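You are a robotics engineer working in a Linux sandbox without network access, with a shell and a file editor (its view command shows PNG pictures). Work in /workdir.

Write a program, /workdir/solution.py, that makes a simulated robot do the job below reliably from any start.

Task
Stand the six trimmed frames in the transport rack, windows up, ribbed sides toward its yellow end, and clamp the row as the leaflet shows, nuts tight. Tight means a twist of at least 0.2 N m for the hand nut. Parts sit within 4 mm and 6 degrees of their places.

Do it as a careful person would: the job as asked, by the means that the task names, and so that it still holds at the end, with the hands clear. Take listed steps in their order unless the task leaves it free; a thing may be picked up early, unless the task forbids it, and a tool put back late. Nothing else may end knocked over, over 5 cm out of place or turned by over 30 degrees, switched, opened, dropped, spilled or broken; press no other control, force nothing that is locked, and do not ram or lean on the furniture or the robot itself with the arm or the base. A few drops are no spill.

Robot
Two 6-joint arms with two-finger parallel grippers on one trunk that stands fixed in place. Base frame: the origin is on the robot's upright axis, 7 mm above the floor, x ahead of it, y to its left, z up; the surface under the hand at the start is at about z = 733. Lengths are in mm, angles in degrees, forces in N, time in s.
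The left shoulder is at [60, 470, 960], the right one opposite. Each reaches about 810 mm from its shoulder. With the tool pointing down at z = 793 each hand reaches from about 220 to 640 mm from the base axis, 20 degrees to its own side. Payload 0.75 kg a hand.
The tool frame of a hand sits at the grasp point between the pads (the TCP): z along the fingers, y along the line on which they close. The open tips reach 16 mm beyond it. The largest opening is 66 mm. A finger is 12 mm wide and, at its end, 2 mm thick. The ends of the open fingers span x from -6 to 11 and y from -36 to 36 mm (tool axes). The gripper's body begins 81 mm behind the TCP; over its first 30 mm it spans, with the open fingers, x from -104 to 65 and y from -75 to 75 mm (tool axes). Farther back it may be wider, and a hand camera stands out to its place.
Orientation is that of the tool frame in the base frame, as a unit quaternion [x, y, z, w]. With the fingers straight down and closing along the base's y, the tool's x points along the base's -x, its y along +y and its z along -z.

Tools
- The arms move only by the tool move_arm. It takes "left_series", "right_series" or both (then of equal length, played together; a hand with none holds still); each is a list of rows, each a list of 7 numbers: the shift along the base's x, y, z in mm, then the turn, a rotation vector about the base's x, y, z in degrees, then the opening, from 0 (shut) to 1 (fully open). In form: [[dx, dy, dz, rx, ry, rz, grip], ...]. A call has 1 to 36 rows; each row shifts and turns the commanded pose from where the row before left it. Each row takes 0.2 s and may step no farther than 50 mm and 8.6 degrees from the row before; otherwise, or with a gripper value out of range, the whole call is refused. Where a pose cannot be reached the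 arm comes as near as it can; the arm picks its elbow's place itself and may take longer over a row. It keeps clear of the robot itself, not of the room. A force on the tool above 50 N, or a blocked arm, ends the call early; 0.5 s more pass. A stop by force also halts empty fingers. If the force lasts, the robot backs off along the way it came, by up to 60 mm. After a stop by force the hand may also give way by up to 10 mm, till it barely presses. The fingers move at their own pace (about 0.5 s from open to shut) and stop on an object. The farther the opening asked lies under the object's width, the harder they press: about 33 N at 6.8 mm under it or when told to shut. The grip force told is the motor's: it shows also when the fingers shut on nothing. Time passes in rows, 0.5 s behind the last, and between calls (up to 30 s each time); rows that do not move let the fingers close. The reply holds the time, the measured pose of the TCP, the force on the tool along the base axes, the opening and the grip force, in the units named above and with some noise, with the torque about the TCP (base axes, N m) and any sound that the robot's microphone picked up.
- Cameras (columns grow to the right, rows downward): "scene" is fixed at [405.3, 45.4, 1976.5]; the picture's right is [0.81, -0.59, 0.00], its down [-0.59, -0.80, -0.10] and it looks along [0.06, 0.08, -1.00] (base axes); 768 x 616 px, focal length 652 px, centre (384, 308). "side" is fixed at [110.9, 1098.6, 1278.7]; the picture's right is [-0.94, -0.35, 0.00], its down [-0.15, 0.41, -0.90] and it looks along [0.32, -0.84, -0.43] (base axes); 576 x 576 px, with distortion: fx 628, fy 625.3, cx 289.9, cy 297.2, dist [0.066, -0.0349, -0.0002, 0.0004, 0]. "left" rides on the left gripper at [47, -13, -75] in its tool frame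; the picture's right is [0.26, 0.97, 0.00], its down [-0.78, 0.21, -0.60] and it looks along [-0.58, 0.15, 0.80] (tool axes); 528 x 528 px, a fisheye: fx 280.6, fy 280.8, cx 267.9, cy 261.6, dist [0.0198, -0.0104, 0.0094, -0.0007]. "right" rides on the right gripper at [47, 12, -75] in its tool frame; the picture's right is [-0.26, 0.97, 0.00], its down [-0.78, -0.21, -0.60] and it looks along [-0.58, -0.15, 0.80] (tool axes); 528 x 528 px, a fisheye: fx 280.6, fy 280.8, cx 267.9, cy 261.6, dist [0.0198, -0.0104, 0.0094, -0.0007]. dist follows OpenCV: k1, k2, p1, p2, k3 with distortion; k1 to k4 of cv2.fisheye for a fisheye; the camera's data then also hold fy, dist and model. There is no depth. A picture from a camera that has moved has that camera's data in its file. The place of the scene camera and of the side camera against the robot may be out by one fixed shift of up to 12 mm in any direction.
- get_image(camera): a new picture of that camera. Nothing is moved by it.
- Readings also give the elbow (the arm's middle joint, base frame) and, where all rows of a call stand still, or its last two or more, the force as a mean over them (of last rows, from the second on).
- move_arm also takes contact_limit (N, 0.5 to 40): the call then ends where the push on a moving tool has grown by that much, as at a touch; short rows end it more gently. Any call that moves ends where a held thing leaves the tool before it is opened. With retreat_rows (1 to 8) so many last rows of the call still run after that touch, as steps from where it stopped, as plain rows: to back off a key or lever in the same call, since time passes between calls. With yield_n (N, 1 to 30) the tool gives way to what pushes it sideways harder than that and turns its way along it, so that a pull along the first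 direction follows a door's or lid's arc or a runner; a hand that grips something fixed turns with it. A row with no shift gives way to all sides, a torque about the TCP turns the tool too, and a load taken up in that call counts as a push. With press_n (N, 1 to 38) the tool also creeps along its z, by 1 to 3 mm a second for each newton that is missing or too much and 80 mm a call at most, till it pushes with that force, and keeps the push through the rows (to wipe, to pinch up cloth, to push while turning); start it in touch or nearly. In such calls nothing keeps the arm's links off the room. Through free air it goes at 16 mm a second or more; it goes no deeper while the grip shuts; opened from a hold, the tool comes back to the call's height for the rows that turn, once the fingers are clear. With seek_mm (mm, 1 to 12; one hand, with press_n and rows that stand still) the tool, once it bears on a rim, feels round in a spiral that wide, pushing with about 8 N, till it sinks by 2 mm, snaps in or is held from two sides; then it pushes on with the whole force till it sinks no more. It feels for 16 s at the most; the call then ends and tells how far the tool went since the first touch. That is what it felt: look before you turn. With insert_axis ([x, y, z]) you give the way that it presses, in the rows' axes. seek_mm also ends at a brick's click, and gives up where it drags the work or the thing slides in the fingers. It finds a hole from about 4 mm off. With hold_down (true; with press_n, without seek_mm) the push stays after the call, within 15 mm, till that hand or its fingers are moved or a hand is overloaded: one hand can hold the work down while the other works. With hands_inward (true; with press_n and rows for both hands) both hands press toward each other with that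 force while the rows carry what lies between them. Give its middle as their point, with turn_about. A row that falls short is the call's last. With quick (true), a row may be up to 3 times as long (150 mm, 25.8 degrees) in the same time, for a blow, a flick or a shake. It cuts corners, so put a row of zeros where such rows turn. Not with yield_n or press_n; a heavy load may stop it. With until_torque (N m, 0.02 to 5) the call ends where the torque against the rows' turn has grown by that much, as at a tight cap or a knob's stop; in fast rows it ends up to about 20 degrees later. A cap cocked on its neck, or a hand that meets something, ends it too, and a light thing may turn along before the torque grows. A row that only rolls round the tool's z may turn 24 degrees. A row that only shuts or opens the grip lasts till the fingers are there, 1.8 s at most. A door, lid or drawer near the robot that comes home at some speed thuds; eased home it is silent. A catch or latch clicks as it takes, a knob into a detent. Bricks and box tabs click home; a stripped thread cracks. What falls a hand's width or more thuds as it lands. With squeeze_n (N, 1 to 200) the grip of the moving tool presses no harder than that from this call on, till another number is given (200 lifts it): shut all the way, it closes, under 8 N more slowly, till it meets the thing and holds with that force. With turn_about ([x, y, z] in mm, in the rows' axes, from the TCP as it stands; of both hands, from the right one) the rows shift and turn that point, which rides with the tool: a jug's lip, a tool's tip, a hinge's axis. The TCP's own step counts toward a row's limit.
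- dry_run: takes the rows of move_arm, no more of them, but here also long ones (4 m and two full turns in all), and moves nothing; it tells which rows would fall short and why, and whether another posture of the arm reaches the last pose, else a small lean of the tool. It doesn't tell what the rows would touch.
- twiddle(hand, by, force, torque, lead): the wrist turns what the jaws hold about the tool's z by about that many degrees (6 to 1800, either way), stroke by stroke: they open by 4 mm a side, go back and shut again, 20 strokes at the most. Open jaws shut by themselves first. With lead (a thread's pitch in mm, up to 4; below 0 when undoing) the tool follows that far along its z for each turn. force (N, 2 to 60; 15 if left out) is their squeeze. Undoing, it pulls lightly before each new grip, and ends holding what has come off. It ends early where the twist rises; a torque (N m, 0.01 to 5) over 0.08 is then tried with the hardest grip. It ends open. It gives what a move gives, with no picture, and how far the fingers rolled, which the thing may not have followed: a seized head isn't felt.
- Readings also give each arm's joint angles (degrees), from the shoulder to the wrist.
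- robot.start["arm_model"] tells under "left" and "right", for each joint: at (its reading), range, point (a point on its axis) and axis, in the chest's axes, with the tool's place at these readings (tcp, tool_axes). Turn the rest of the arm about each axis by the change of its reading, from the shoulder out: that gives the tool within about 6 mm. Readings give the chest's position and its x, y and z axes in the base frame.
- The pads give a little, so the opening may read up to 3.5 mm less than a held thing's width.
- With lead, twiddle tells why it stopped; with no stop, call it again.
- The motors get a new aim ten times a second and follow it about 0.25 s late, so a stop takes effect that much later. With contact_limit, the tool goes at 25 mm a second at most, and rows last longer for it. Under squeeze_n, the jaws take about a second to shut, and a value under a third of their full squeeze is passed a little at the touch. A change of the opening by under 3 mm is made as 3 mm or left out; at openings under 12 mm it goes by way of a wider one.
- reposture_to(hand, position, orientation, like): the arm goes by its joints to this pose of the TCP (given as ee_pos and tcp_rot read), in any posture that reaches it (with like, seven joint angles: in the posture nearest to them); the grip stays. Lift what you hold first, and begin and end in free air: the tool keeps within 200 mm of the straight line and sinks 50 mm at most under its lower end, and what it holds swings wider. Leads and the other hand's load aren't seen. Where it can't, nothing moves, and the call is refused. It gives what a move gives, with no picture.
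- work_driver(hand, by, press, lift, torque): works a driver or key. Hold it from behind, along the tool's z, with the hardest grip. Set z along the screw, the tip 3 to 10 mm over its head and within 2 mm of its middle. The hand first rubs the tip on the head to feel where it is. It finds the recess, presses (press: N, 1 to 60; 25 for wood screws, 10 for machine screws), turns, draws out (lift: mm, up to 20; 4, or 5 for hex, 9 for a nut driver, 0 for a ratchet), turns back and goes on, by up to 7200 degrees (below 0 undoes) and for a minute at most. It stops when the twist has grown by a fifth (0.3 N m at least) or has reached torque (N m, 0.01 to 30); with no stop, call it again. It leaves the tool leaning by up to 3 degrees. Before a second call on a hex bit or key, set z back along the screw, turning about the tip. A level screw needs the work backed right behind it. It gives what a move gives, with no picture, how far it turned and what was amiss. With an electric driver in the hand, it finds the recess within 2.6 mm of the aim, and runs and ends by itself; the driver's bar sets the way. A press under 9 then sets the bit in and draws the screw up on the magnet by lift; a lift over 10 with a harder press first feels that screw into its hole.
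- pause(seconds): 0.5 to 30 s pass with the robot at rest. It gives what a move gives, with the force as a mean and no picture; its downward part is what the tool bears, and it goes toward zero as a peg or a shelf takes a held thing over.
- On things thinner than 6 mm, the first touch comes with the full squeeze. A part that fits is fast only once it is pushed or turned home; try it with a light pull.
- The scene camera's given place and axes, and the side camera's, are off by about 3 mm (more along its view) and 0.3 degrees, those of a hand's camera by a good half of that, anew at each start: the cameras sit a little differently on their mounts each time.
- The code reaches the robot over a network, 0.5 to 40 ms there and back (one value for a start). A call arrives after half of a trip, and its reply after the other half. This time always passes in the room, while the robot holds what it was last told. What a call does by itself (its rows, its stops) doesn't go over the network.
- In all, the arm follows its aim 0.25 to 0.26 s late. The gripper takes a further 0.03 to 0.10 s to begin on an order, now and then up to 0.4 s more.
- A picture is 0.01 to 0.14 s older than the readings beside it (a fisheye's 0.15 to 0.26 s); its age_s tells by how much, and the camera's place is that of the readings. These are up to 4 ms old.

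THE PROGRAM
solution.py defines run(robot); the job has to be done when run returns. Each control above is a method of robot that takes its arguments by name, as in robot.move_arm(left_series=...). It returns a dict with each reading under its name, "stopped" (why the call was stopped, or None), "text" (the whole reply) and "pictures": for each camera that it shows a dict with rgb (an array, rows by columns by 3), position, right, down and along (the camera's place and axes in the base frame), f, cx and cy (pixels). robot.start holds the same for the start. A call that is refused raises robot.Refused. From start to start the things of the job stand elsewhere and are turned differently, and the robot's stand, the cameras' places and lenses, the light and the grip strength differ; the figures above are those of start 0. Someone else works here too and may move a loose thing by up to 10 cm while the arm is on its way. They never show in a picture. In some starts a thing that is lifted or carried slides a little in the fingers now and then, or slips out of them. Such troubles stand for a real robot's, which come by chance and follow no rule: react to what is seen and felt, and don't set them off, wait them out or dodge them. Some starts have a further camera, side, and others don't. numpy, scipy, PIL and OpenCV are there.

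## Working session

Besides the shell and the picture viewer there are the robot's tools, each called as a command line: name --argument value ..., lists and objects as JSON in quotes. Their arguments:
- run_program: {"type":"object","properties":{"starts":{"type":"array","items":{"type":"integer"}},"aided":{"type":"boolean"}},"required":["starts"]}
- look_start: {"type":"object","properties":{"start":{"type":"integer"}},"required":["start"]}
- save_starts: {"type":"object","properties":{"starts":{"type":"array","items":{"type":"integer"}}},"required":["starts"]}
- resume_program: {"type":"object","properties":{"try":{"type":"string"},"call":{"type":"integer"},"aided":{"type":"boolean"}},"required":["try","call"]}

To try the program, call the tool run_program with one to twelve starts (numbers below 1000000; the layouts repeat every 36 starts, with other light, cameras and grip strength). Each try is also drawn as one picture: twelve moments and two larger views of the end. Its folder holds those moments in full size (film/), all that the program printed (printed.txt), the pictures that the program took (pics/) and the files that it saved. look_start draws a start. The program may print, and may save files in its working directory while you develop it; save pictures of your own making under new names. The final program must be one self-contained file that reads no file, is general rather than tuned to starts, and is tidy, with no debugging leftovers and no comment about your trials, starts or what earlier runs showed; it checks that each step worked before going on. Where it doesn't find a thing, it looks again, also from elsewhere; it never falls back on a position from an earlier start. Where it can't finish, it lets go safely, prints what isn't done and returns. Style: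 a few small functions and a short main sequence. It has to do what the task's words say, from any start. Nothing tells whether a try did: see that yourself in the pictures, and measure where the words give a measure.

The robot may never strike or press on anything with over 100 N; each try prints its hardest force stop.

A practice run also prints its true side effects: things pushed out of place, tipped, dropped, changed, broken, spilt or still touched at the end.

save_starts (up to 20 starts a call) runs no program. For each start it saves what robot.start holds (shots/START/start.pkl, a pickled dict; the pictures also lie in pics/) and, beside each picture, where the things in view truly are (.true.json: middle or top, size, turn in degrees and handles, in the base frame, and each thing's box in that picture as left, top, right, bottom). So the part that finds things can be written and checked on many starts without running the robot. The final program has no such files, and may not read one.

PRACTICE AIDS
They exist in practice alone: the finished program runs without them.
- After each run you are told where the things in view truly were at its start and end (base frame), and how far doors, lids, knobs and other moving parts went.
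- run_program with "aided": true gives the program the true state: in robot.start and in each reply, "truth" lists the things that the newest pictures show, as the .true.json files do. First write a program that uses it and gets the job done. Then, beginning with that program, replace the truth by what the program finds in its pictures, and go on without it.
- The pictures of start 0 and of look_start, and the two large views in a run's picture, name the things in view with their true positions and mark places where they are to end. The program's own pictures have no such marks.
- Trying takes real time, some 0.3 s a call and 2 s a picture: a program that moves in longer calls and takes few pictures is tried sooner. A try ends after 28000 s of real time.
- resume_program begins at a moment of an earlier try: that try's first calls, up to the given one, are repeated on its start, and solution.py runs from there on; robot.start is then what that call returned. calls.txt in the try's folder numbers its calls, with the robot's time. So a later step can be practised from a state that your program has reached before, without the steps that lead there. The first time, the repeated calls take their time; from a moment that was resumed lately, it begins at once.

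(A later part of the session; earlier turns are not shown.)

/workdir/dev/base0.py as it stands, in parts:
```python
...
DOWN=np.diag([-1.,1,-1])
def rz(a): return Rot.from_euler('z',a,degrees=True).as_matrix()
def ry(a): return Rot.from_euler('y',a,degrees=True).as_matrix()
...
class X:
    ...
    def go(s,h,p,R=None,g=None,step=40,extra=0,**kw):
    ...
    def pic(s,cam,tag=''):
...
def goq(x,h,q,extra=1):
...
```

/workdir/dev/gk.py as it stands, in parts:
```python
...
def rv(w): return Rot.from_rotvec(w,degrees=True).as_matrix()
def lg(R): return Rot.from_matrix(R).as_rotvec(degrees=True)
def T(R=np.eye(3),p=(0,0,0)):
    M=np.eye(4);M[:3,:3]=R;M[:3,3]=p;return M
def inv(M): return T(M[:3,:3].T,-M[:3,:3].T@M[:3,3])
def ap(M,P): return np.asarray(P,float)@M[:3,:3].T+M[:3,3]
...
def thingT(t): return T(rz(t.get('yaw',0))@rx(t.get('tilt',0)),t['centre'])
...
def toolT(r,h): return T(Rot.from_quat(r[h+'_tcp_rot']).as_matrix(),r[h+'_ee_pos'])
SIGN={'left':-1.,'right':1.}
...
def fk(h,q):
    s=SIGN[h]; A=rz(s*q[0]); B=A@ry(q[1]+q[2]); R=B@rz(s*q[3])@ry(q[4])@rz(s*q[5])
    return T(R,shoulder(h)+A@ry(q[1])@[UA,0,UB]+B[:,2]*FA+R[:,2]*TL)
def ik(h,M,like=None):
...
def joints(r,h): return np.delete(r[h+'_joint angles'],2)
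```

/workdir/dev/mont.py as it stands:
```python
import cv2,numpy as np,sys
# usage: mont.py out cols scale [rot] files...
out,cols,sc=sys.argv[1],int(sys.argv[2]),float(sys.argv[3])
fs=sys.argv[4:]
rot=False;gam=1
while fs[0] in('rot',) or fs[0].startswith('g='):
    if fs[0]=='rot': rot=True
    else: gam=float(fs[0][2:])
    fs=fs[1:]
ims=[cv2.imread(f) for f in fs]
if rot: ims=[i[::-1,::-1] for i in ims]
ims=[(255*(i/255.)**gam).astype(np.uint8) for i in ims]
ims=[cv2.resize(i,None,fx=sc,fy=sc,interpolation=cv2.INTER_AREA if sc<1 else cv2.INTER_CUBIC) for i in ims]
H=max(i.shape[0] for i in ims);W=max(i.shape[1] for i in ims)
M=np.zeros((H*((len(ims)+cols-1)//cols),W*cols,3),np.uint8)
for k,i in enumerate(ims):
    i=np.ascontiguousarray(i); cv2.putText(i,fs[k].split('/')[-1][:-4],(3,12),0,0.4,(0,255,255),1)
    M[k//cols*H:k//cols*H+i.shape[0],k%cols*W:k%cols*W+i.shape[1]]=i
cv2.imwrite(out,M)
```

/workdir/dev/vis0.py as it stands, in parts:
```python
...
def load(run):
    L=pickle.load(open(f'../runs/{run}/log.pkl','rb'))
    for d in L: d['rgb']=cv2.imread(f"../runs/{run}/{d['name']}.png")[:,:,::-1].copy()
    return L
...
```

```bash
cd /workdir/dev; python3 -c "import matplotlib; print(matplotlib.__version__)"; python3 -c "
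from gk import *
np.set_printoptions(suppress=True,precision=1,linewidth=200)
M=pickle.load(open('../runs/006_start4/moves.pkl','rb'))
R0=M[0]['R']
for i,m in enumerate(M):
    r=m['r'];h=m['h'];Tt=toolT(r,h);qc=ik(h,T(m['R'],m['p']))
    if i<40 or i%3==0 or i>len(M)-13: print(i,m['p']-[700,-470,930],lg(m['R']@R0.T),'|',Tt[:3,3]-[700,-470,930],lg(Tt[:3,:3]@R0.T),'|',joints(r,h)-qc,np.array(r[h+'_ft_force']).round(0))
"
```

```text
0 [0.  0.  2.5] [0. 0. 0.] | [-3.8  1.   4.3] [0.8 0.6 0.8] | [-0.3 -0.6  0.6  2.2  0.7 -2.2] [-10.   1.   1.]
1 [0. 0. 5.] [0. 0. 0.] | [-4.3  0.6  3.8] [0.8 0.8 0.8] | [-0.4 -0.5  0.8  2.3  0.6 -2.3] [-16.   1.  -1.]
2 [0.  0.  7.5] [0. 0. 0.] | [-4.5 -0.7  4.8] [0.8 0.8 0.8] | [-0.5 -0.3  0.7  2.4  0.7 -2.4] [-16.   1.  -2.]
3 [ 0.  0. 10.] [0. 0. 0.] | [-5.  -0.5  4.7] [0.8 1.2 0.8] | [-0.5 -0.2  0.9  2.4  0.6 -2.4] [-14.   1.  -2.]
4 [ 0.   0.  12.5] [0. 0. 0.] | [-4.6 -0.6  6. ] [0.8 1.2 0.8] | [-0.5 -0.   0.8  2.4  0.5 -2.4] [-14.   2.  -3.]
5 [ 0.  0. 15.] [0. 0. 0.] | [-4.6 -0.4  7.5] [0.8 1.4 0.8] | [-0.5  0.1  0.8  2.4  0.6 -2.4] [-14.   2.  -3.]
6 [ 0.   0.  17.5] [0. 0. 0.] | [-4.  -0.2  9.6] [0.8 1.4 0.8] | [-0.5  0.2  0.6  2.4  0.7 -2.4] [-13.   1.  -3.]
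7 [ 0.  0. 20.] [0. 0. 0.] | [-3.5 -0.2 12. ] [0.8 1.4 0.8] | [-0.5  0.4  0.4  2.4  0.7 -2.4] [-13.   0.  -4.]
8 [ 0.   0.  22.5] [0. 0. 0.] | [-4.  -0.2 11.9] [0.8 1.6 0.8] | [-0.5  0.5  0.6  2.4  0.6 -2.4] [-11.  -0.  -4.]
9 [ 0.  0. 25.] [0. 0. 0.] | [-3.3 -0.3 15. ] [0.8 1.6 0.8] | [-0.5  0.6  0.2  2.4  0.8 -2.4] [-12.  -0.  -5.]
10 [ 0.   0.  27.5] [0. 0. 0.] | [-3.  -0.1 16.5] [0.9 1.6 0.9] | [-0.5  0.7  0.2  2.4  0.7 -2.4] [-12.   1.  -3.]
11 [ 0.  0. 30.] [0. 0. 0.] | [-3.5 -0.1 16.5] [0.9 1.8 0.9] | [-0.5  0.9  0.4  2.4  0.6 -2.4] [-10.   0.  -5.]
12 [ 0.   0.  32.5] [0. 0. 0.] | [-2.3 -0.1 19.1] [0.9 1.8 0.9] | [-0.5  1.   0.2  2.4  0.7 -2.4] [-10.   0.  -4.]
13 [ 0.  0. 35.] [0. 0. 0.] | [-2.6 -0.1 19.5] [0.8 2.  0.8] | [-0.5  1.1  0.3  2.3  0.7 -2.3] [-8.  0. -4.]
14 [ 0.   0.  32.5] [0. 0. 0.] | [-2.6 -0.1 19.5] [0.8 2.  0.8] | [-0.5  1.  -0.   2.3  1.1 -2.3] [-7.  1. -3.]
15 [ 0.  0. 30.] [0. 0. 0.] | [-2.5 -0.2 20.3] [0.9 1.7 0.8] | [-0.5  0.9 -0.3  2.3  1.2 -2.3] [-1. -0.  0.]
16 [ 0.   0.  27.5] [0. 0. 0.] | [-1.3 -0.2 20.8] [0.8 1.3 0.8] | [-0.5  0.7 -0.5  2.3  1.1 -2.3] [11. -1.  3.]
17 [ 0.  0. 25.] [0. 0. 0.] | [-1.5 -0.2 18.5] [0.8 1.3 0.8] | [-0.5  0.6 -0.3  2.3  1.1 -2.3] [10. -0.  3.]
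18 [ 0.   0.  22.5] [0. 0. 0.] | [-1.  -0.3 18.7] [0.8 1.1 0.8] | [-0.5  0.5 -0.5  2.3  1.2 -2.3] [ 9. -0.  2.]
19 [ 0.  0. 20.] [0. 0. 0.] | [-1.5 -0.5 16.9] [0.8 1.  0.8] | [-0.5  0.4 -0.4  2.3  1.2 -2.3] [ 8. -0.  4.]
20 [ 0.   0.  17.5] [0. 0. 0.] | [-1.  -0.5 16.9] [0.8 0.7 0.8] | [-0.5  0.2 -0.6  2.3  1.2 -2.3] [5. 1. 4.]
21 [ 0.  0. 15.] [0. 0. 0.] | [-1.  -0.7 15.8] [0.8 0.7 0.8] | [-0.5  0.1 -0.5  2.3  1.2 -2.4] [2. 1. 3.]
22 [ 0.   0.  12.5] [0. 0. 0.] | [-1.2 -1.1 14.1] [0.7 0.5 0.7] | [-0.5 -0.  -0.5  2.4  1.1 -2.4] [ 5. -1.  5.]
23 [ 0.  0. 10.] [0. 0. 0.] | [-1.5 -1.1 12.8] [0.7 0.5 0.6] | [-0.5 -0.2 -0.4  2.4  1.2 -2.4] [4. 1. 4.]
24 [0.  0.  7.5] [0. 0. 0.] | [-1.6 -1.1 11.1] [0.7 0.5 0.6] | [-0.5 -0.3 -0.3  2.4  1.2 -2.4] [4. 0. 5.]
25 [0. 0. 5.] [0. 0. 0.] | [-2.  -1.3  9.1] [0.7 0.2 0.6] | [-0.5 -0.5 -0.1  2.4  1.1 -2.4] [ 4. -1.  6.]
26 [0.  0.  2.5] [0. 0. 0.] | [-2.  -1.3  6.8] [0.7 0.2 0.6] | [-0.5 -0.5 -0.1  2.4  0.9 -2.4] [3. 0. 5.]
27 [ 0.  0. -0.] [0. 0. 0.] | [-1.5 -1.4  2.8] [0.7 0.5 0.6] | [-0.5 -0.3 -0.3  2.4  1.1 -2.4] [-1. -0.  5.]
28 [ 0.   0.  -2.5] [0. 0. 0.] | [-1.6 -1.2  1.3] [0.7 0.3 0.6] | [-0.5 -0.4 -0.2  2.4  1.  -2.4] [ 2. -0.  5.]
29 [ 0.  0. -5.] [0. 0. 0.] | [-1.6 -1.3 -0.9] [0.7 0.3 0.6] | [-0.5 -0.5 -0.2  2.4  1.  -2.4] [3. 1. 5.]
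30 [ 0.   0.  -7.5] [0. 0. 0.] | [-1.5 -1.2 -3.2] [0.8 0.3 0.5] | [-0.5 -0.4 -0.2  2.4  1.  -2.4] [ 3. -0.  6.]
31 [  0.   0. -10.] [0. 0. 0.] | [-1.4 -1.3 -7.4] [0.7 0.4 0.6] | [-0.5 -0.3 -0.3  2.5  1.  -2.6] [3. 1. 5.]
32 [ 0.   0.  -7.5] [0. 0. 0.] | [-1.7 -1.1 -8.1] [0.7 0.5 0.6] | [-0.5 -0.1  0.1  2.6  0.5 -2.6] [-7.  1.  1.]
33 [ 0.  0. -5.] [0. 0. 0.] | [-2.8 -1.  -8.6] [0.7 0.8 0.7] | [-0.5  0.   0.3  2.6  0.6 -2.6] [-10.   1.  -1.]
34 [ 0.   0.  -2.5] [0. 0. 0.] | [-3.4 -1.  -9.5] [0.8 1.2 0.8] | [-0.5  0.2  0.5  2.6  0.6 -2.6] [-12.   0.  -2.]
35 [ 0.  0. -0.] [0. 0. 0.] | [-3.6 -0.9 -9. ] [0.8 1.4 0.8] | [-0.5  0.3  0.5  2.6  0.5 -2.6] [-14.   0.  -3.]
36 [0.  0.  2.5] [0. 0. 0.] | [-3.9 -0.8 -8. ] [0.8 1.5 0.8] | [-0.5  0.5  0.5  2.6  0.6 -2.6] [-12.   0.  -4.]
37 [0. 0. 5.] [0. 0. 0.] | [-3.9 -0.9 -7.2] [0.8 1.7 0.8] | [-0.5  0.6  0.5  2.6  0.6 -2.6] [-11.  -0.  -4.]
38 [0. 0. 5.] [0. 0. 0.] | [-3.9 -0.9 -7.2] [0.8 1.7 0.8] | [-0.5  0.6  0.5  2.6  0.6 -2.6] [-12.   1.  -4.]
39 [0. 0. 5.] [0. 0. 0.] | [-3.9 -0.9 -7.2] [0.8 1.7 0.8] | [-0.5  0.6  0.5  2.6  0.6 -2.6] [-11.   0.  -4.]
42 [4.5 0.  5. ] [0. 0. 0.] | [ 1.  -0.8  3.1] [0.8 0.7 0.8] | [-0.5 -0.3  0.6  2.6  0.5 -2.6] [-17.   0.  -1.]
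45 [9. 0. 5.] [0. 0. 0.] | [ 5.1 -0.8  3.9] [0.8 0.7 0.8] | [-0.5 -0.4  0.6  2.5  0.6 -2.6] [-20.  -0.  -2.]
48 [13.5  0.   5. ] [0. 0. 0.] | [10.3 -0.8  3.2] [0.8 0.7 0.8] | [-0.5 -0.3  0.6  2.5  0.5 -2.6] [-19.   1.  -2.]
51 [18.  0.  5.] [0. 0. 0.] | [13.7 -1.   3.3] [0.8 0.7 0.8] | [-0.5 -0.5  0.9  2.4  0.4 -2.4] [-19.   0.  -2.]
54 [19.5  0.   5. ] [0. 0. 0.] | [17.2 -1.   3.3] [0.8 0.7 0.8] | [-0.5 -0.1  0.2  2.4  0.8 -2.4] [-2. -0.  1.]
57 [15.  0.  5.] [0. 0. 0.] | [12.8 -0.9 -6.6] [0.8 1.7 0.8] | [-0.5  1.  -0.2  2.4  1.  -2.4] [14. -0.  2.]
60 [10.5  0.   5. ] [0. 0. 0.] | [  7.4  -1.  -18.2] [0.8 2.7 0.8] | [-0.5  2.  -0.3  2.4  1.  -2.4] [21. -0. -1.]
63 [6. 0. 5.] [0. 0. 0.] | [  2.8  -1.  -18.4] [0.9 2.8 0.7] | [-0.5  2.1 -0.3  2.4  1.1 -2.4] [21. -1. -1.]
66 [1.5 0.  5. ] [0. 0. 0.] | [ -0.8  -0.9 -17.2] [0.9 2.8 0.7] | [-0.5  2.1 -0.5  2.4  1.2 -2.5] [22. -0. -2.]
69 [-3.  0.  5.] [0. 0. 0.] | [ -5.9  -1.2 -18. ] [0.9 2.7 0.7] | [-0.5  2.1 -0.3  2.4  1.  -2.5] [20. -1. -2.]
72 [-4.5  0.   5. ] [0. 0. 0.] | [ -9.5  -1.  -17.5] [0.9 2.7 0.7] | [-0.5  1.6  0.4  2.5  0.8 -2.5] [ 2.  1. -5.]
75 [0. 0. 5.] [0. 0. 0.] | [-4.5 -1.  -8.6] [0.7 1.8 0.6] | [-0.5  0.6  0.7  2.5  0.5 -2.5] [-10.  -1.  -4.]
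78 [3. 0. 5.] [0. 0. 0.] | [-0.8 -1.2 -0.6] [0.7 1.1 0.7] | [-0.5  0.   0.5  2.5  0.7 -2.5] [-14.  -0.  -2.]
81 [3. 3. 5.] [0. 0. 0.] | [-0.6 -0.1 -0.4] [0.9 1.1 0.7] | [-0.7  0.   0.5  2.7  0.7 -2.8] [-13.  -0.  -2.]
84 [3.  7.5 5. ] [0. 0. 0.] | [-0.7  5.  -0.5] [0.9 1.1 0.7] | [-0.7 -0.   0.6  2.7  0.6 -2.8] [-14.  -0.  -2.]
87 [ 3. 12.  5.] [0. 0. 0.] | [-0.6  9.4 -0.4] [0.9 1.1 0.6] | [-0.7 -0.   0.6  2.7  0.6 -2.7] [-15.  -1.  -2.]
90 [ 3.  16.5  5. ] [0. 0. 0.] | [-0.5 13.8  0.4] [0.9 1.  0.7] | [-0.7 -0.1  0.5  2.7  0.6 -2.7] [-16.  -2.  -2.]
93 [ 3. 21.  5.] [0. 0. 0.] | [ 0.2 18.4  1.9] [0.9 0.8 0.7] | [-0.7 -0.1  0.3  2.7  0.5 -2.7] [-17.  -1.  -1.]
96 [ 3.  16.5  5. ] [0. 0. 0.] | [ 0.3 15.8  2. ] [0.7 0.8 0.7] | [-0.4 -0.1  0.2  2.4  0.6 -2.4] [-4.  1.  1.]
99 [ 3. 12.  5.] [0. 0. 0.] | [ 0.5 11.4  2. ] [0.7 0.8 0.6] | [-0.4 -0.   0.2  2.4  0.6 -2.4] [-8. -1. -0.]
102 [3.  7.5 5. ] [0. 0. 0.] | [0.4 7.6 2.1] [0.8 0.7 0.8] | [-0.4 -0.   0.2  2.4  0.6 -2.4] [-6.  2.  1.]
105 [3. 3. 5.] [0. 0. 0.] | [0.6 3.3 2.3] [0.9 0.7 0.7] | [-0.4  0.   0.1  2.3  0.7 -2.3] [-7.  1.  0.]
108 [ 3.  -1.5  5. ] [0. 0. 0.] | [ 0.9 -2.2  2.2] [0.7 0.8 0.7] | [-0.5  0.   0.1  2.4  0.7 -2.4] [-7.  2. -0.]
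111 [ 3. -6.  5.] [0. 0. 0.] | [ 0.6 -5.1  2. ] [0.9 0.8 0.7] | [-0.3 -0.   0.1  2.2  0.7 -2.1] [0. 1. 1.]
114 [ 3.  -1.5  5. ] [0. 0. 0.] | [ 0.7 -3.6  2.3] [0.9 0.8 0.7] | [-0.6  0.   0.1  2.6  0.7 -2.6] [ 1. -2.  2.]
117 [3. 3. 5.] [0. 0. 0.] | [0.6 0.2 2.2] [0.9 0.8 0.7] | [-0.7  0.   0.1  2.7  0.7 -2.8] [ 0. -1.  2.]
120 [3. 3. 5.] [0.  0.6 0. ] | [0.6 0.2 2.1] [0.9 0.8 0.7] | [-0.7 -0.3  0.9  2.7 -0.4 -2.8] [ 1. -0.  2.]
123 [3. 3. 5.] [0.  2.4 0. ] | [-0.2  1.6  3.2] [1.  2.9 0.6] | [-0.6 -0.4  0.8  2.4  0.1 -2.2] [-18.   0.  -1.]
126 [3. 3. 5.] [0.  4.2 0. ] | [-0.5  1.5  3.5] [1.  4.8 0.6] | [-0.6 -0.4  0.8  2.2  0.3 -2.1] [-17.  -0.  -1.]
129 [3. 3. 5.] [0.  4.8 0. ] | [0.6 1.3 4.1] [0.9 5.6 0.7] | [-0.6 -0.  -0.   2.   1.1 -2. ] [4. 0. 4.]
132 [3. 3. 5.] [0. 3. 0.] | [ 0.8  1.1 -7.1] [0.9 4.5 0.6] | [-0.6  1.   0.1  2.1  0.6 -2. ] [14. -1.  2.]
135 [3. 3. 5.] [0.  1.2 0. ] | [  0.4   1.1 -15.2] [0.8 3.7 0.4] | [-0.6  1.9 -0.4  2.2  1.  -2. ] [19. -0. -1.]
138 [3. 3. 5.] [ 0.  -0.6  0. ] | [  0.    0.9 -18.6] [0.6 2.1 0.5] | [-0.5  2.1 -0.2  1.9  0.8 -1.9] [20. -0. -2.]
141 [3. 3. 5.] [ 0.  -1.2  0. ] | [ -1.9   2.4 -20.7] [1.  1.5 0.6] | [-0.5  1.7  0.8  2.8  0.3 -2.6] [-2.  0. -6.]
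144 [3. 3. 5.] [ 0.6  0.  -0. ] | [ -1.8   2.5 -15.4] [1.2 2.3 0.9] | [-0.5  1.2  0.8  2.3  0.4 -2.6] [ 1.  1. -5.]
147 [3. 3. 5.] [ 2.4  0.  -0. ] | [ -1.    1.6 -13.5] [3.3 2.  0.7] | [-0.6  1.2  0.5  2.5  0.5 -2.5] [-2.  1. -3.]
150 [3. 3. 5.] [ 4.2  0.  -0. ] | [ -0.6   2.6 -12.5] [4.8 1.9 0.8] | [-0.5  1.2  0.5  2.2  0.5 -2.4] [ 1.  0. -4.]
153 [3. 3. 5.] [ 4.8  0.  -0. ] | [ -0.2   1.6 -12.1] [5.6 1.7 0.7] | [-0.6  1.2  0.5  2.3  0.3 -2.4] [ 9. -0. -1.]
156 [3. 3. 5.] [ 3.  0. -0.] | [ -0.6   0.6 -12.8] [3.8 1.9 0.5] | [-0.7  1.2  0.5  2.6  0.4 -2.8] [ 0. -0. -4.]
159 [3. 3. 5.] [ 1.2  0.  -0. ] | [ -1.2   0.1 -13.6] [2.  2.2 0.5] | [-0.7  1.2  0.5  2.5  0.6 -2.5] [ 7. -0. -1.]
162 [3. 3. 5.] [-0.6  0.  -0. ] | [ -1.    1.1 -13.5] [0.4 2.1 0.5] | [-0.6  1.2  0.5  2.7  0.3 -2.5] [ 6. -0. -2.]
165 [3. 3. 5.] [-1.2  0.  -0. ] | [ -1.8   2.  -14.2] [-0.6  2.4  0.4] | [-0.4  1.2  0.5  1.7  0.6 -1.7] [-6. -0. -4.]
168 [3. 3. 5.] [-0.   0.   0.6] | [ -0.3   2.3 -12.6] [0.7 1.9 1.2] | [-0.4  1.2  0.4  1.8  0.4 -1.9] [17.  1. -0.]
171 [3. 3. 5.] [-0.   0.   2.4] | [ -0.3   2.5 -12. ] [0.9 1.7 3. ] | [-0.4  1.2  0.5  2.2  0.3 -2.2] [11.  1. -1.]
174 [3. 3. 5.] [-0.   0.   4.2] | [ -0.7   2.6 -11.7] [1.  1.8 4.6] | [-0.5  1.1  0.5  2.3  0.5 -2. ] [10.  0. -2.]
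177 [3. 3. 5.] [-0.   0.   4.8] | [ -2.    1.4 -12.6] [1.2 2.4 5.4] | [-0.6  1.1  0.5  2.7  1.  -2.5] [-4.  0. -5.]
180 [3. 3. 5.] [-0.  0.  3.] | [ -0.3   0.1 -11.8] [1.1 1.8 3.7] | [-0.8  1.2  0.4  3.1  0.5 -3. ] [ 9. -0. -0.]
183 [3. 3. 5.] [-0.   0.   1.2] | [ -0.5   0.3 -12.3] [0.7 1.9 2.1] | [-0.7  1.2  0.3  2.7  0.6 -3. ] [ 6. -0. -3.]
186 [3. 3. 5.] [-0.   0.  -0.6] | [ -0.6   0.6 -12.5] [0.7 2.2 0.1] | [-0.7  1.2  0.3  2.5  0.6 -2.7] [ 4. -0. -4.]
189 [3. 3. 5.] [-0.   0.  -1.2] | [ -1.1   2.1 -12.9] [ 0.8  2.3 -0.9] | [-0.4  1.2  0.4  2.1  0.8 -1.9] [-3. -1. -4.]
192 [ 3.  3. 65.] [-0.  0. -0.] | [ 2.2  2.3 37.3] [0.9 2.7 0.9] | [-0.5  2.2  0.4  2.2  0.2 -2.3] [ 0. -0. -6.]
195 [3. 3. 5.] [-0.  0. -0.] | [1.8 2.3 8.2] [0.9 0.3 0.8] | [-0.5 -0.3 -0.2  2.7  0.9 -2.8] [3. 1. 4.]
198 [ 3.  3. 25.] [-0.  0. -0.] | [-1.1  2.5  9.8] [0.9 1.6 0.8] | [-0.5  0.8  1.   2.6  0.  -2.7] [-9.  0. -5.]
199 [ 3.  3. 25.] [-0.  0. -0.] | [-1.1  2.6 10.2] [0.9 1.7 0.8] | [-0.5  0.8  0.9  2.6  0.1 -2.7] [-9. -1. -4.]
200 [ 3.  3. 25.] [-0.  0. -0.] | [-1.1  2.5 10.2] [0.9 1.7 0.8] | [-0.5  0.8  0.9  2.6  0.1 -2.7] [-9. -0. -5.]
201 [3. 3. 5.] [-0.  0. -0.] | [1.7 2.2 7.2] [0.9 0.2 0.8] | [-0.5 -0.3  0.   2.8  0.7 -2.8] [5. 0. 5.]
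202 [3. 3. 5.] [-0.  0. -0.] | [1.8 2.1 6.9] [0.9 0.1 0.8] | [-0.5 -0.3  0.1  2.8  0.5 -2.8] [4. 0. 5.]
203 [3. 3. 5.] [-0.  0. -0.] | [1.8 2.1 6.9] [0.9 0.1 0.8] | [-0.5 -0.3  0.1  2.8  0.5 -2.8] [5. 1. 5.]
204 [ 3.  3. 65.] [-0.  0. -0.] | [ 0.9  2.5 37. ] [1.  2.7 0.9] | [-0.5  1.9  0.8  2.4 -0.  -2.3] [-1. -1. -7.]
205 [ 3.  3. 65.] [-0.  0. -0.] | [ 0.8  2.6 37.8] [1.  2.8 0.9] | [-0.5  1.9  0.7  2.4  0.3 -2.3] [-1.  0. -6.]
206 [ 3.  3. 65.] [-0.  0. -0.] | [ 0.9  2.6 37.8] [1.  2.8 0.9] | [-0.5  1.9  0.7  2.4  0.3 -2.3] [-1. -1. -7.]
207 [3. 3. 5.] [-0.  0. -0.] | [2.1 2.  9.2] [1.  0.1 0.7] | [-0.5 -0.4 -0.3  2.6  0.8 -2.6] [3. 0. 5.]
208 [3. 3. 5.] [-0.  0. -0.] | [2.6 1.9 8.2] [0.9 0.  0.8] | [-0.5 -0.3 -0.2  2.7  0.6 -2.7] [2. 0. 5.]
209 [3. 3. 5.] [-0.  0. -0.] | [2.6 1.9 8.2] [0.9 0.  0.8] | [-0.5 -0.3 -0.2  2.7  0.6 -2.7] [2. 0. 5.]Traceback (most recent call last):
  File "<string>", line 1, in <module>
    import matplotlib; print(matplotlib.__version__)
    ^^^^^^^^^^^^^^^^^
ModuleNotFoundError: No module named 'matplotlib'
```

```bash
cd /workdir; cat >> dev/base0.py <<'E'
HP=np.array([[2,s*35,10,10] for s in(-1,1)]+[[0,s*42,-20,20] for s in(-1,1)]+[[0,s*52,-55,32] for s in(-1,1)]+[[0,s*45,-100,40] for s in(-1,0,1)]+[[47,0,-85,25],[-80,0,-105,35],[0,0,-150,40],[0,0,-200,40]],float)
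def clear(M,things,z0):
    P=ap(M,HP[:,:3]); d=P[:,2]-z0
    for t in things:
        parts=[(np.zeros(3),np.array(t['size'])/2)]
        if t['name']=='transport rack': parts=[([0,0,-85],[185,98,10]),([170,0,0],[4,4,95]),([-170,0,0],[4,4,95])]
        for c,s in parts: d=np.minimum(d,np.linalg.norm(np.maximum(abs(ap(inv(thingT(t)),P)-c)-s,0),axis=1))
    return (d-HP[:,3]).min()
def view(x,h,target,dirn,dist,things,z0,tag,rng=np.random.default_rng(0)):
    dirn=np.array(dirn,float);dirn/=np.linalg.norm(dirn); best=None
    for k in range(2500):
        d=dirn+rng.normal(size=3)*.2*rng.random(); d/=np.linalg.norm(d); D=dist*(1+rng.random()**2*1.2)
        v=np.array([rng.uniform(-.45,.05),-0.1*SIGN[h]+rng.uniform(-.1,.1),1]); v/=np.linalg.norm(v)
        R=rv(d*rng.uniform(0,360))@Rot.align_vectors([d],[v])[0].as_matrix()
        M=T(R,target-d*D-R@[47,13*SIGN[h],-75]); cost=D/dist+4*np.linalg.norm(d-dirn)
        if best and cost>best[0]: continue
        U=T(R,[*M[:2,3],max(M[2,3],1010)]); q=ik(h,M); qu=ik(h,U)
        if q is None or qu is None or min(q[4],qu[4])<15 or min(q[2],qu[2])<35 or abs(q-qu).max()>70 or max(abs(q[5]),abs(qu[5]))>160 or abs(q[3])>130: continue
        if min(clear(M+(U-M)*s,things,z0) for s in(0,.15,.3,.5,.75))<18: continue
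        best=(cost,M,U,qu)
    if not best: print('no view',tag); return
    _,M,U,qu=best
    q0=ik(h,T(x.R[h],x.p[h]))
    if min(clear(fk(h,q0+(qu-q0)*i/20),things,z0) for i in range(21))<45: goq(x,h,np.array([q0[0],-5,80,q0[3],80,q0[5]])); goq(x,h,np.array([qu[0],-5,80,qu[3],80,qu[5]]))
    goq(x,h,qu); x.go(h,M[:3,3],extra=1); x.pic(h,tag); x.go(h,U[:3,3])
E
cat dev/gk.py dev/base0.py > solution.py; cat >> solution.py <<'E'
def run(robot):
    x=X(robot); th=robot.start['truth']
    get=lambda n:[t for t in th if t['name']==n]
    rack=get('transport rack')[0]; z0=rack['foot_top_z'][0]; K=thingT(rack)
    for h in SIGN:
        M=T(DOWN,[300,-SIGN[h]*500,1050])
        x.last=r=robot.reposture_to(hand=h,position=list(M[:3,3]),orientation=[0,1,0,0]); x.p[h]=M[:3,3]; x.R[h]=DOWN
        for s in(1,-1):
            q=ik(h,M)+s*4; r=goq(x,h,q); print(h,(joints(r,h)-q).round(1))
    x.pic('scene')
    def v(h,M,p,d,dist,tag): view(x,h,ap(M,p),M[:3,:3]@d,dist,th,z0,tag)
    v('right',K,[120,0,-85],[0,0,-1],150,'rack'); v('right',K,[140,-60,-85],[-1,0,-.7],130,'rack'); v('right',K,[130,60,-85],[-1,0,-.7],130,'rack')
    v('right',K,[60,90,-85],[0,1,-1.5],130,'rack'); v('right',K,[170,0,88],[-1,0,-.4],100,'stud'); v('right',K,[170,0,90],[0,0,-1],110,'stud')
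    B=thingT(get('hold-down bar')[0]); v('right',B,[170,0,0],[0,0,-1],115,'bar'); v('right',B,[175,0,0],[-1,0,-.8],120,'bar')
    for t in get('trimmed frame'):
        if t['tilt']==0 and t['centre'][0]<500:
            F=thingT(t)
            for p,d in(([0,0,0],[0,0,-1]),([0,40,0],[0,-1,-.8]),([0,-40,0],[0,1,-.8]),([60,0,0],[-1,0,-.8]),([-60,0,0],[1,0,-.8]),([70,50,0],[0,0,-1]),([-70,50,0],[0,0,-1]),([70,-50,0],[0,0,-1]),([-70,-50,0],[0,0,-1])): v('right',F,p,d,150,'lying')
    goq(x,'right',np.array([0,-5,80,0,90,0.]))
    F=thingT(max([t for t in get('trimmed frame') if t['tilt']],key=lambda t:t['centre'][1])); s=np.sign(F[1,2])
    for p,d in(([0,75,0],[0,-1,0]),([0,0,0],[0,-.5,-s]),([0,20,0],[1,-.7,-s*.5]),([0,20,0],[-1,-.7,-s*.5]),([90,20,0],[-1,-.5,0]),([-90,20,0],[1,-.5,0]),([70,75,0],[0,-1,0]),([-70,75,0],[0,-1,0])): v('left',F,p,d,140 if p[1]==75 else 190,'stand')
    for t in get('hand nut'): v('left',T(p=t['centre']),[0,0,0],[0,0,-1],115,'nut'); v('left',T(p=t['centre']),[0,0,0],[1,0,-1],120,'nut')
    U=T(p=get('spacer tube')[0]['centre']); v('left',U,[0,0,78],[0,0,-1],90,'tube'); v('left',U,[0,0,0],[0.3,-1,-.6],170,'tube')
    goq(x,'left',np.array([0,-5,80,0,90,0.]))
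    goq(x,'right',ik('right',T(rz(60)@ry(-70)@DOWN,[330,-110,1085])))
    for g in(1,0):
      x.g['left']=g
      for a in(-30,-75,-120,-165) if g else (-120,-30):
        goq(x,'left',ik('left',T(rz(a)@DOWN,[400,60,1020]))); x.pic('right','hand')
        if a==-30: x.pic('left','own')
    for g in(0.15,.3,.45,.6,.8):
        x.go('left',x.p['left'],g=g,extra=3); x.pic('left','own')
E
```

```text
(no output)
```

run_program --starts '[9]' --aided true

```text
start 9: the program ran to its end; ended at 425 s after 177 calls; force stops 0; side effects: none; picture: runs/007_start9/film.png
truly, at the start (base frame, mm): transport rack middle [487.0, 42.0, 840.0], turned -81.0 degrees; trimmed frame middle [422.0, 261.0, 820.0], turned 12.0 degrees; trimmed frame middle [493.0, 387.0, 820.0], turned -169.0 degrees; trimmed frame middle [406.0, 431.0, 820.0], turned 11.0 degrees; trimmed frame middle [468.0, 539.0, 820.0], turned -148.0 degrees; trimmed frame middle [401.0, -287.0, 763.0], turned -76.0 degrees; trimmed frame middle [683.0, -267.0, 763.0], turned 179.0 degrees; foam pad middle [304.0, 118.0, 790.0], turned 14.0 degrees; spacer tube middle [230.0, 462.0, 833.0], turned -92.0 degrees; foam pad middle [362.0, -74.0, 790.0], turned 6.0 degrees; spacer tube middle [228.0, 402.0, 833.0], turned -92.0 degrees; hold-down bar middle [271.0, 16.0, 753.0], turned -80.0 degrees; hand nut middle [222.0, 283.0, 753.0], turned 9.0 degrees; hand nut middle [330.0, 343.0, 753.0], turned -173.0 degrees; peg board middle [229.0, 432.0, 765.0], turned -92.0 degrees
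truly, at the end (base frame, mm): transport rack middle [487.0, 42.0, 840.0], turned -81.0 degrees; trimmed frame middle [422.0, 261.0, 820.0], turned 12.0 degrees; trimmed frame middle [493.0, 387.0, 820.0], turned -169.0 degrees; trimmed frame middle [406.0, 431.0, 820.0], turned 11.0 degrees; trimmed frame middle [468.0, 539.0, 820.0], turned -148.0 degrees; trimmed frame middle [401.0, -287.0, 763.0], turned -76.0 degrees; trimmed frame middle [683.0, -267.0, 763.0], turned 179.0 degrees; foam pad middle [304.0, 118.0, 790.0], turned 14.0 degrees; spacer tube middle [230.0, 462.0, 833.0], turned -92.0 degrees; foam pad middle [362.0, -74.0, 790.0], turned 6.0 degrees; spacer tube middle [228.0, 402.0, 833.0], turned -92.0 degrees; hold-down bar middle [271.0, 16.0, 753.0], turned -80.0 degrees; hand nut middle [222.0, 283.0, 753.0], turned 9.0 degrees; hand nut middle [330.0, 343.0, 753.0], turned -173.0 degrees; leaflet middle [736.0, 134.0, 878.0], turned -66.0 degrees
left [-0.2 -0.2 -0.1 -0.1 -0.1 -0.3]
left [-0.1  1.   0.8  0.3  0.4 -0.2]
right [-0.2 -0.2 -0.1 -0.2 -0.2 -0.3]
right [0.  1.1 0.7 0.3 0.4 0. ]
no view stand
```

```bash
cd /workdir; ls runs/007_start9 | tr '\n' ' '; python3 dev/mont.py dev/m.png 3 1 rot g=0.7 runs/007_start9/p00[1-9]*.png
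```

```text
calls.txt film film.png log.pkl moves.pkl p000_scene_.png p001_right_rack.png p002_right_rack.png p003_right_rack.png p004_right_rack.png p005_right_stud.png p006_right_stud.png p007_right_bar.png p008_right_bar.png p009_right_lying.png p010_right_lying.png p011_right_lying.png p012_right_lying.png p013_right_lying.png p014_right_lying.png p015_right_lying.png p016_right_lying.png p017_right_lying.png p018_left_stand.png p019_left_stand.png p020_left_stand.png p021_left_stand.png p022_left_stand.png p023_left_stand.png p024_left_stand.png p025_left_nut.png p026_left_nut.png p027_left_nut.png p028_left_nut.png p029_left_tube.png p030_left_tube.png p031_right_hand.png p032_left_own.png p033_right_hand.png p034_right_hand.png p035_right_hand.png p036_right_hand.png p037_right_hand.png p038_left_own.png p039_left_own.png p040_left_own.png p041_left_own.png p042_left_own.png p043_left_own.png pics printed.txt solution.py 
```

View /workdir/dev/m.png

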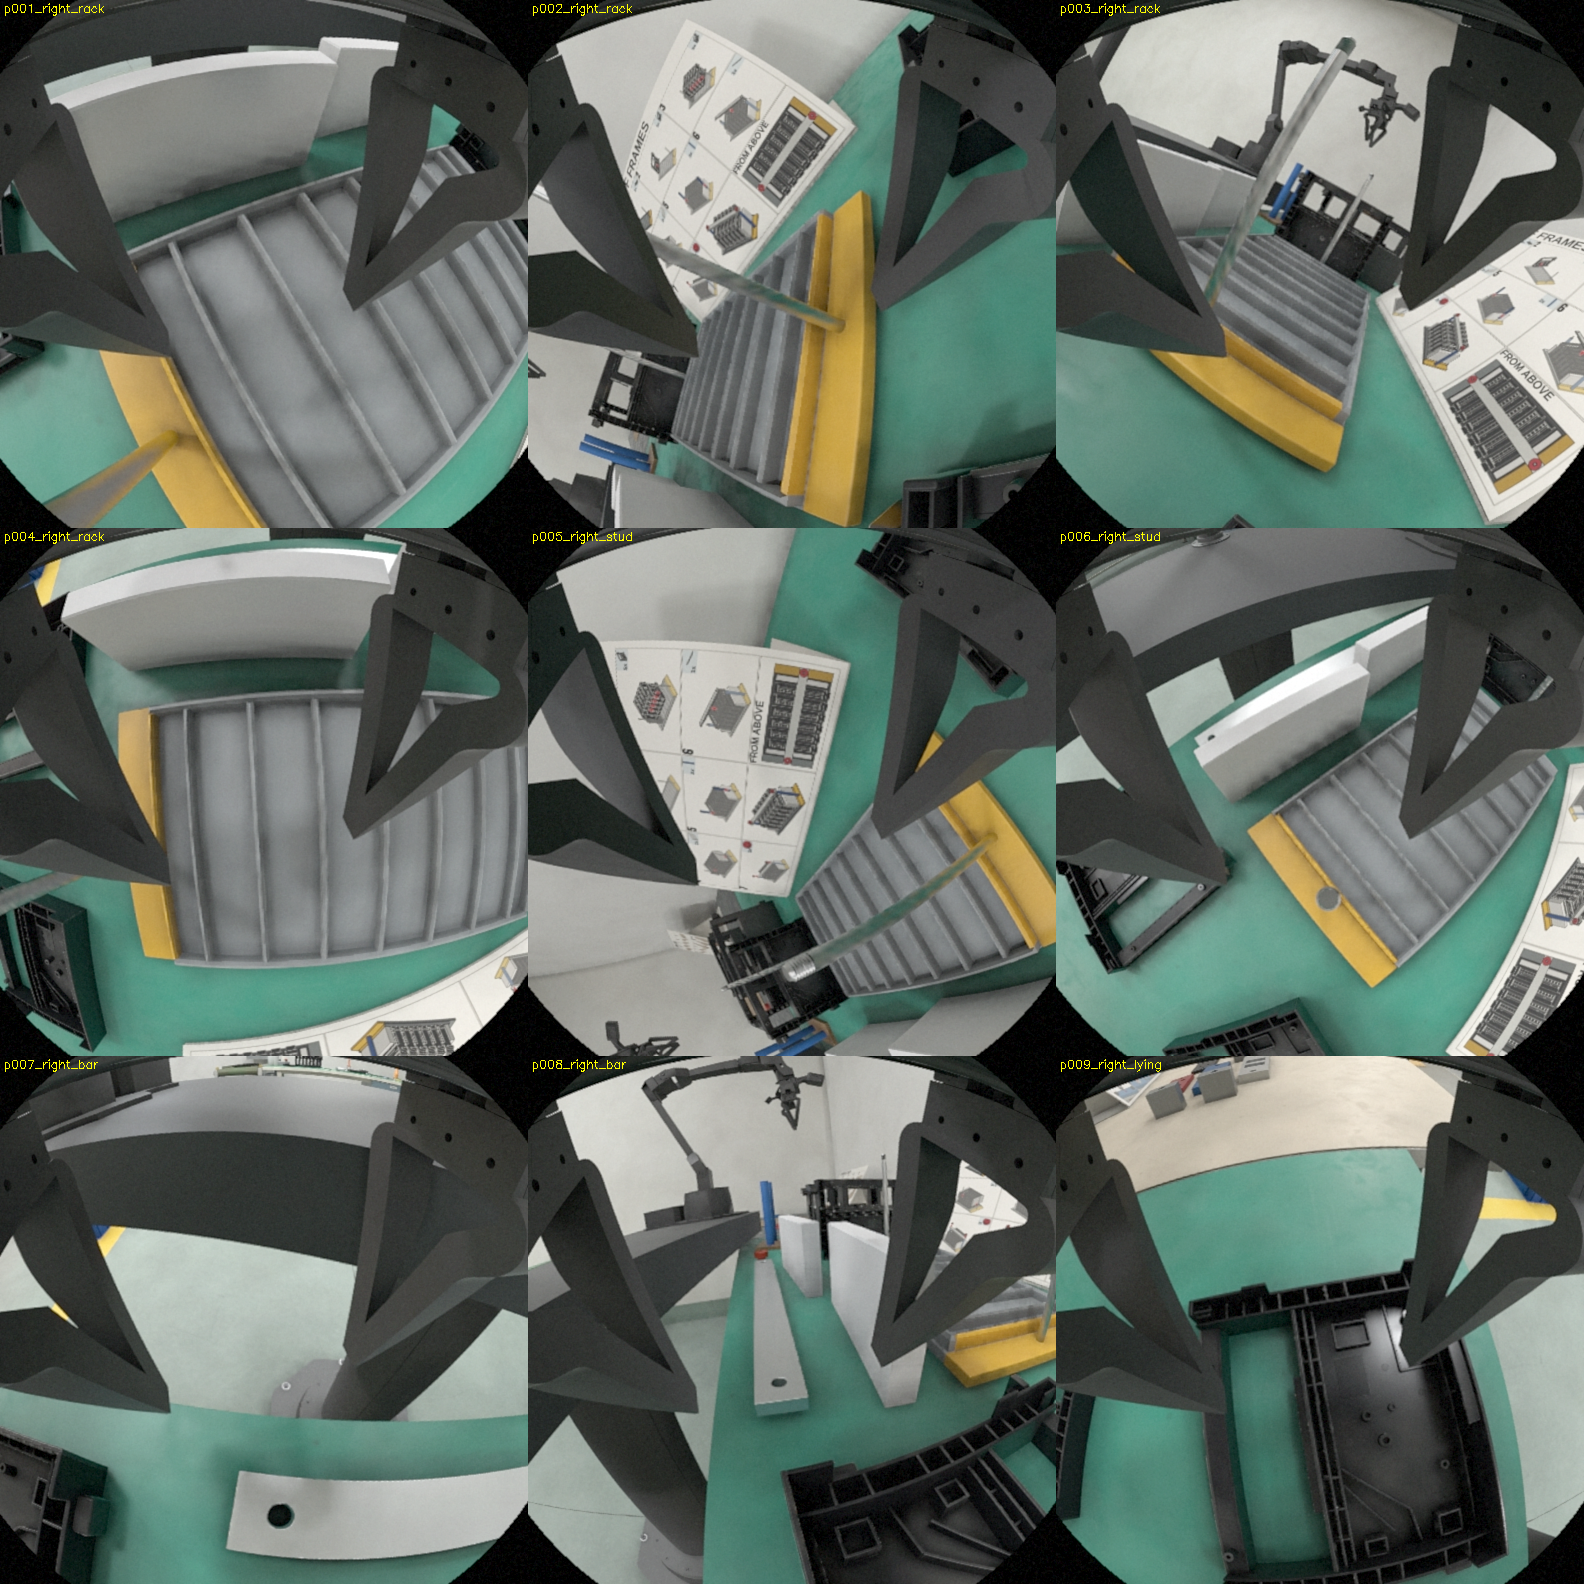

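```bash
cd /workdir; python3 dev/mont.py dev/m.png 3 1 rot g=0.55 runs/007_start9/p01[0189]*.png runs/007_start9/p02[12569]*.png; python3 dev/mont.py dev/m2.png 3 1 rot g=0.55 runs/007_start9/p03[146]*.png
```

```text
(no output)
```

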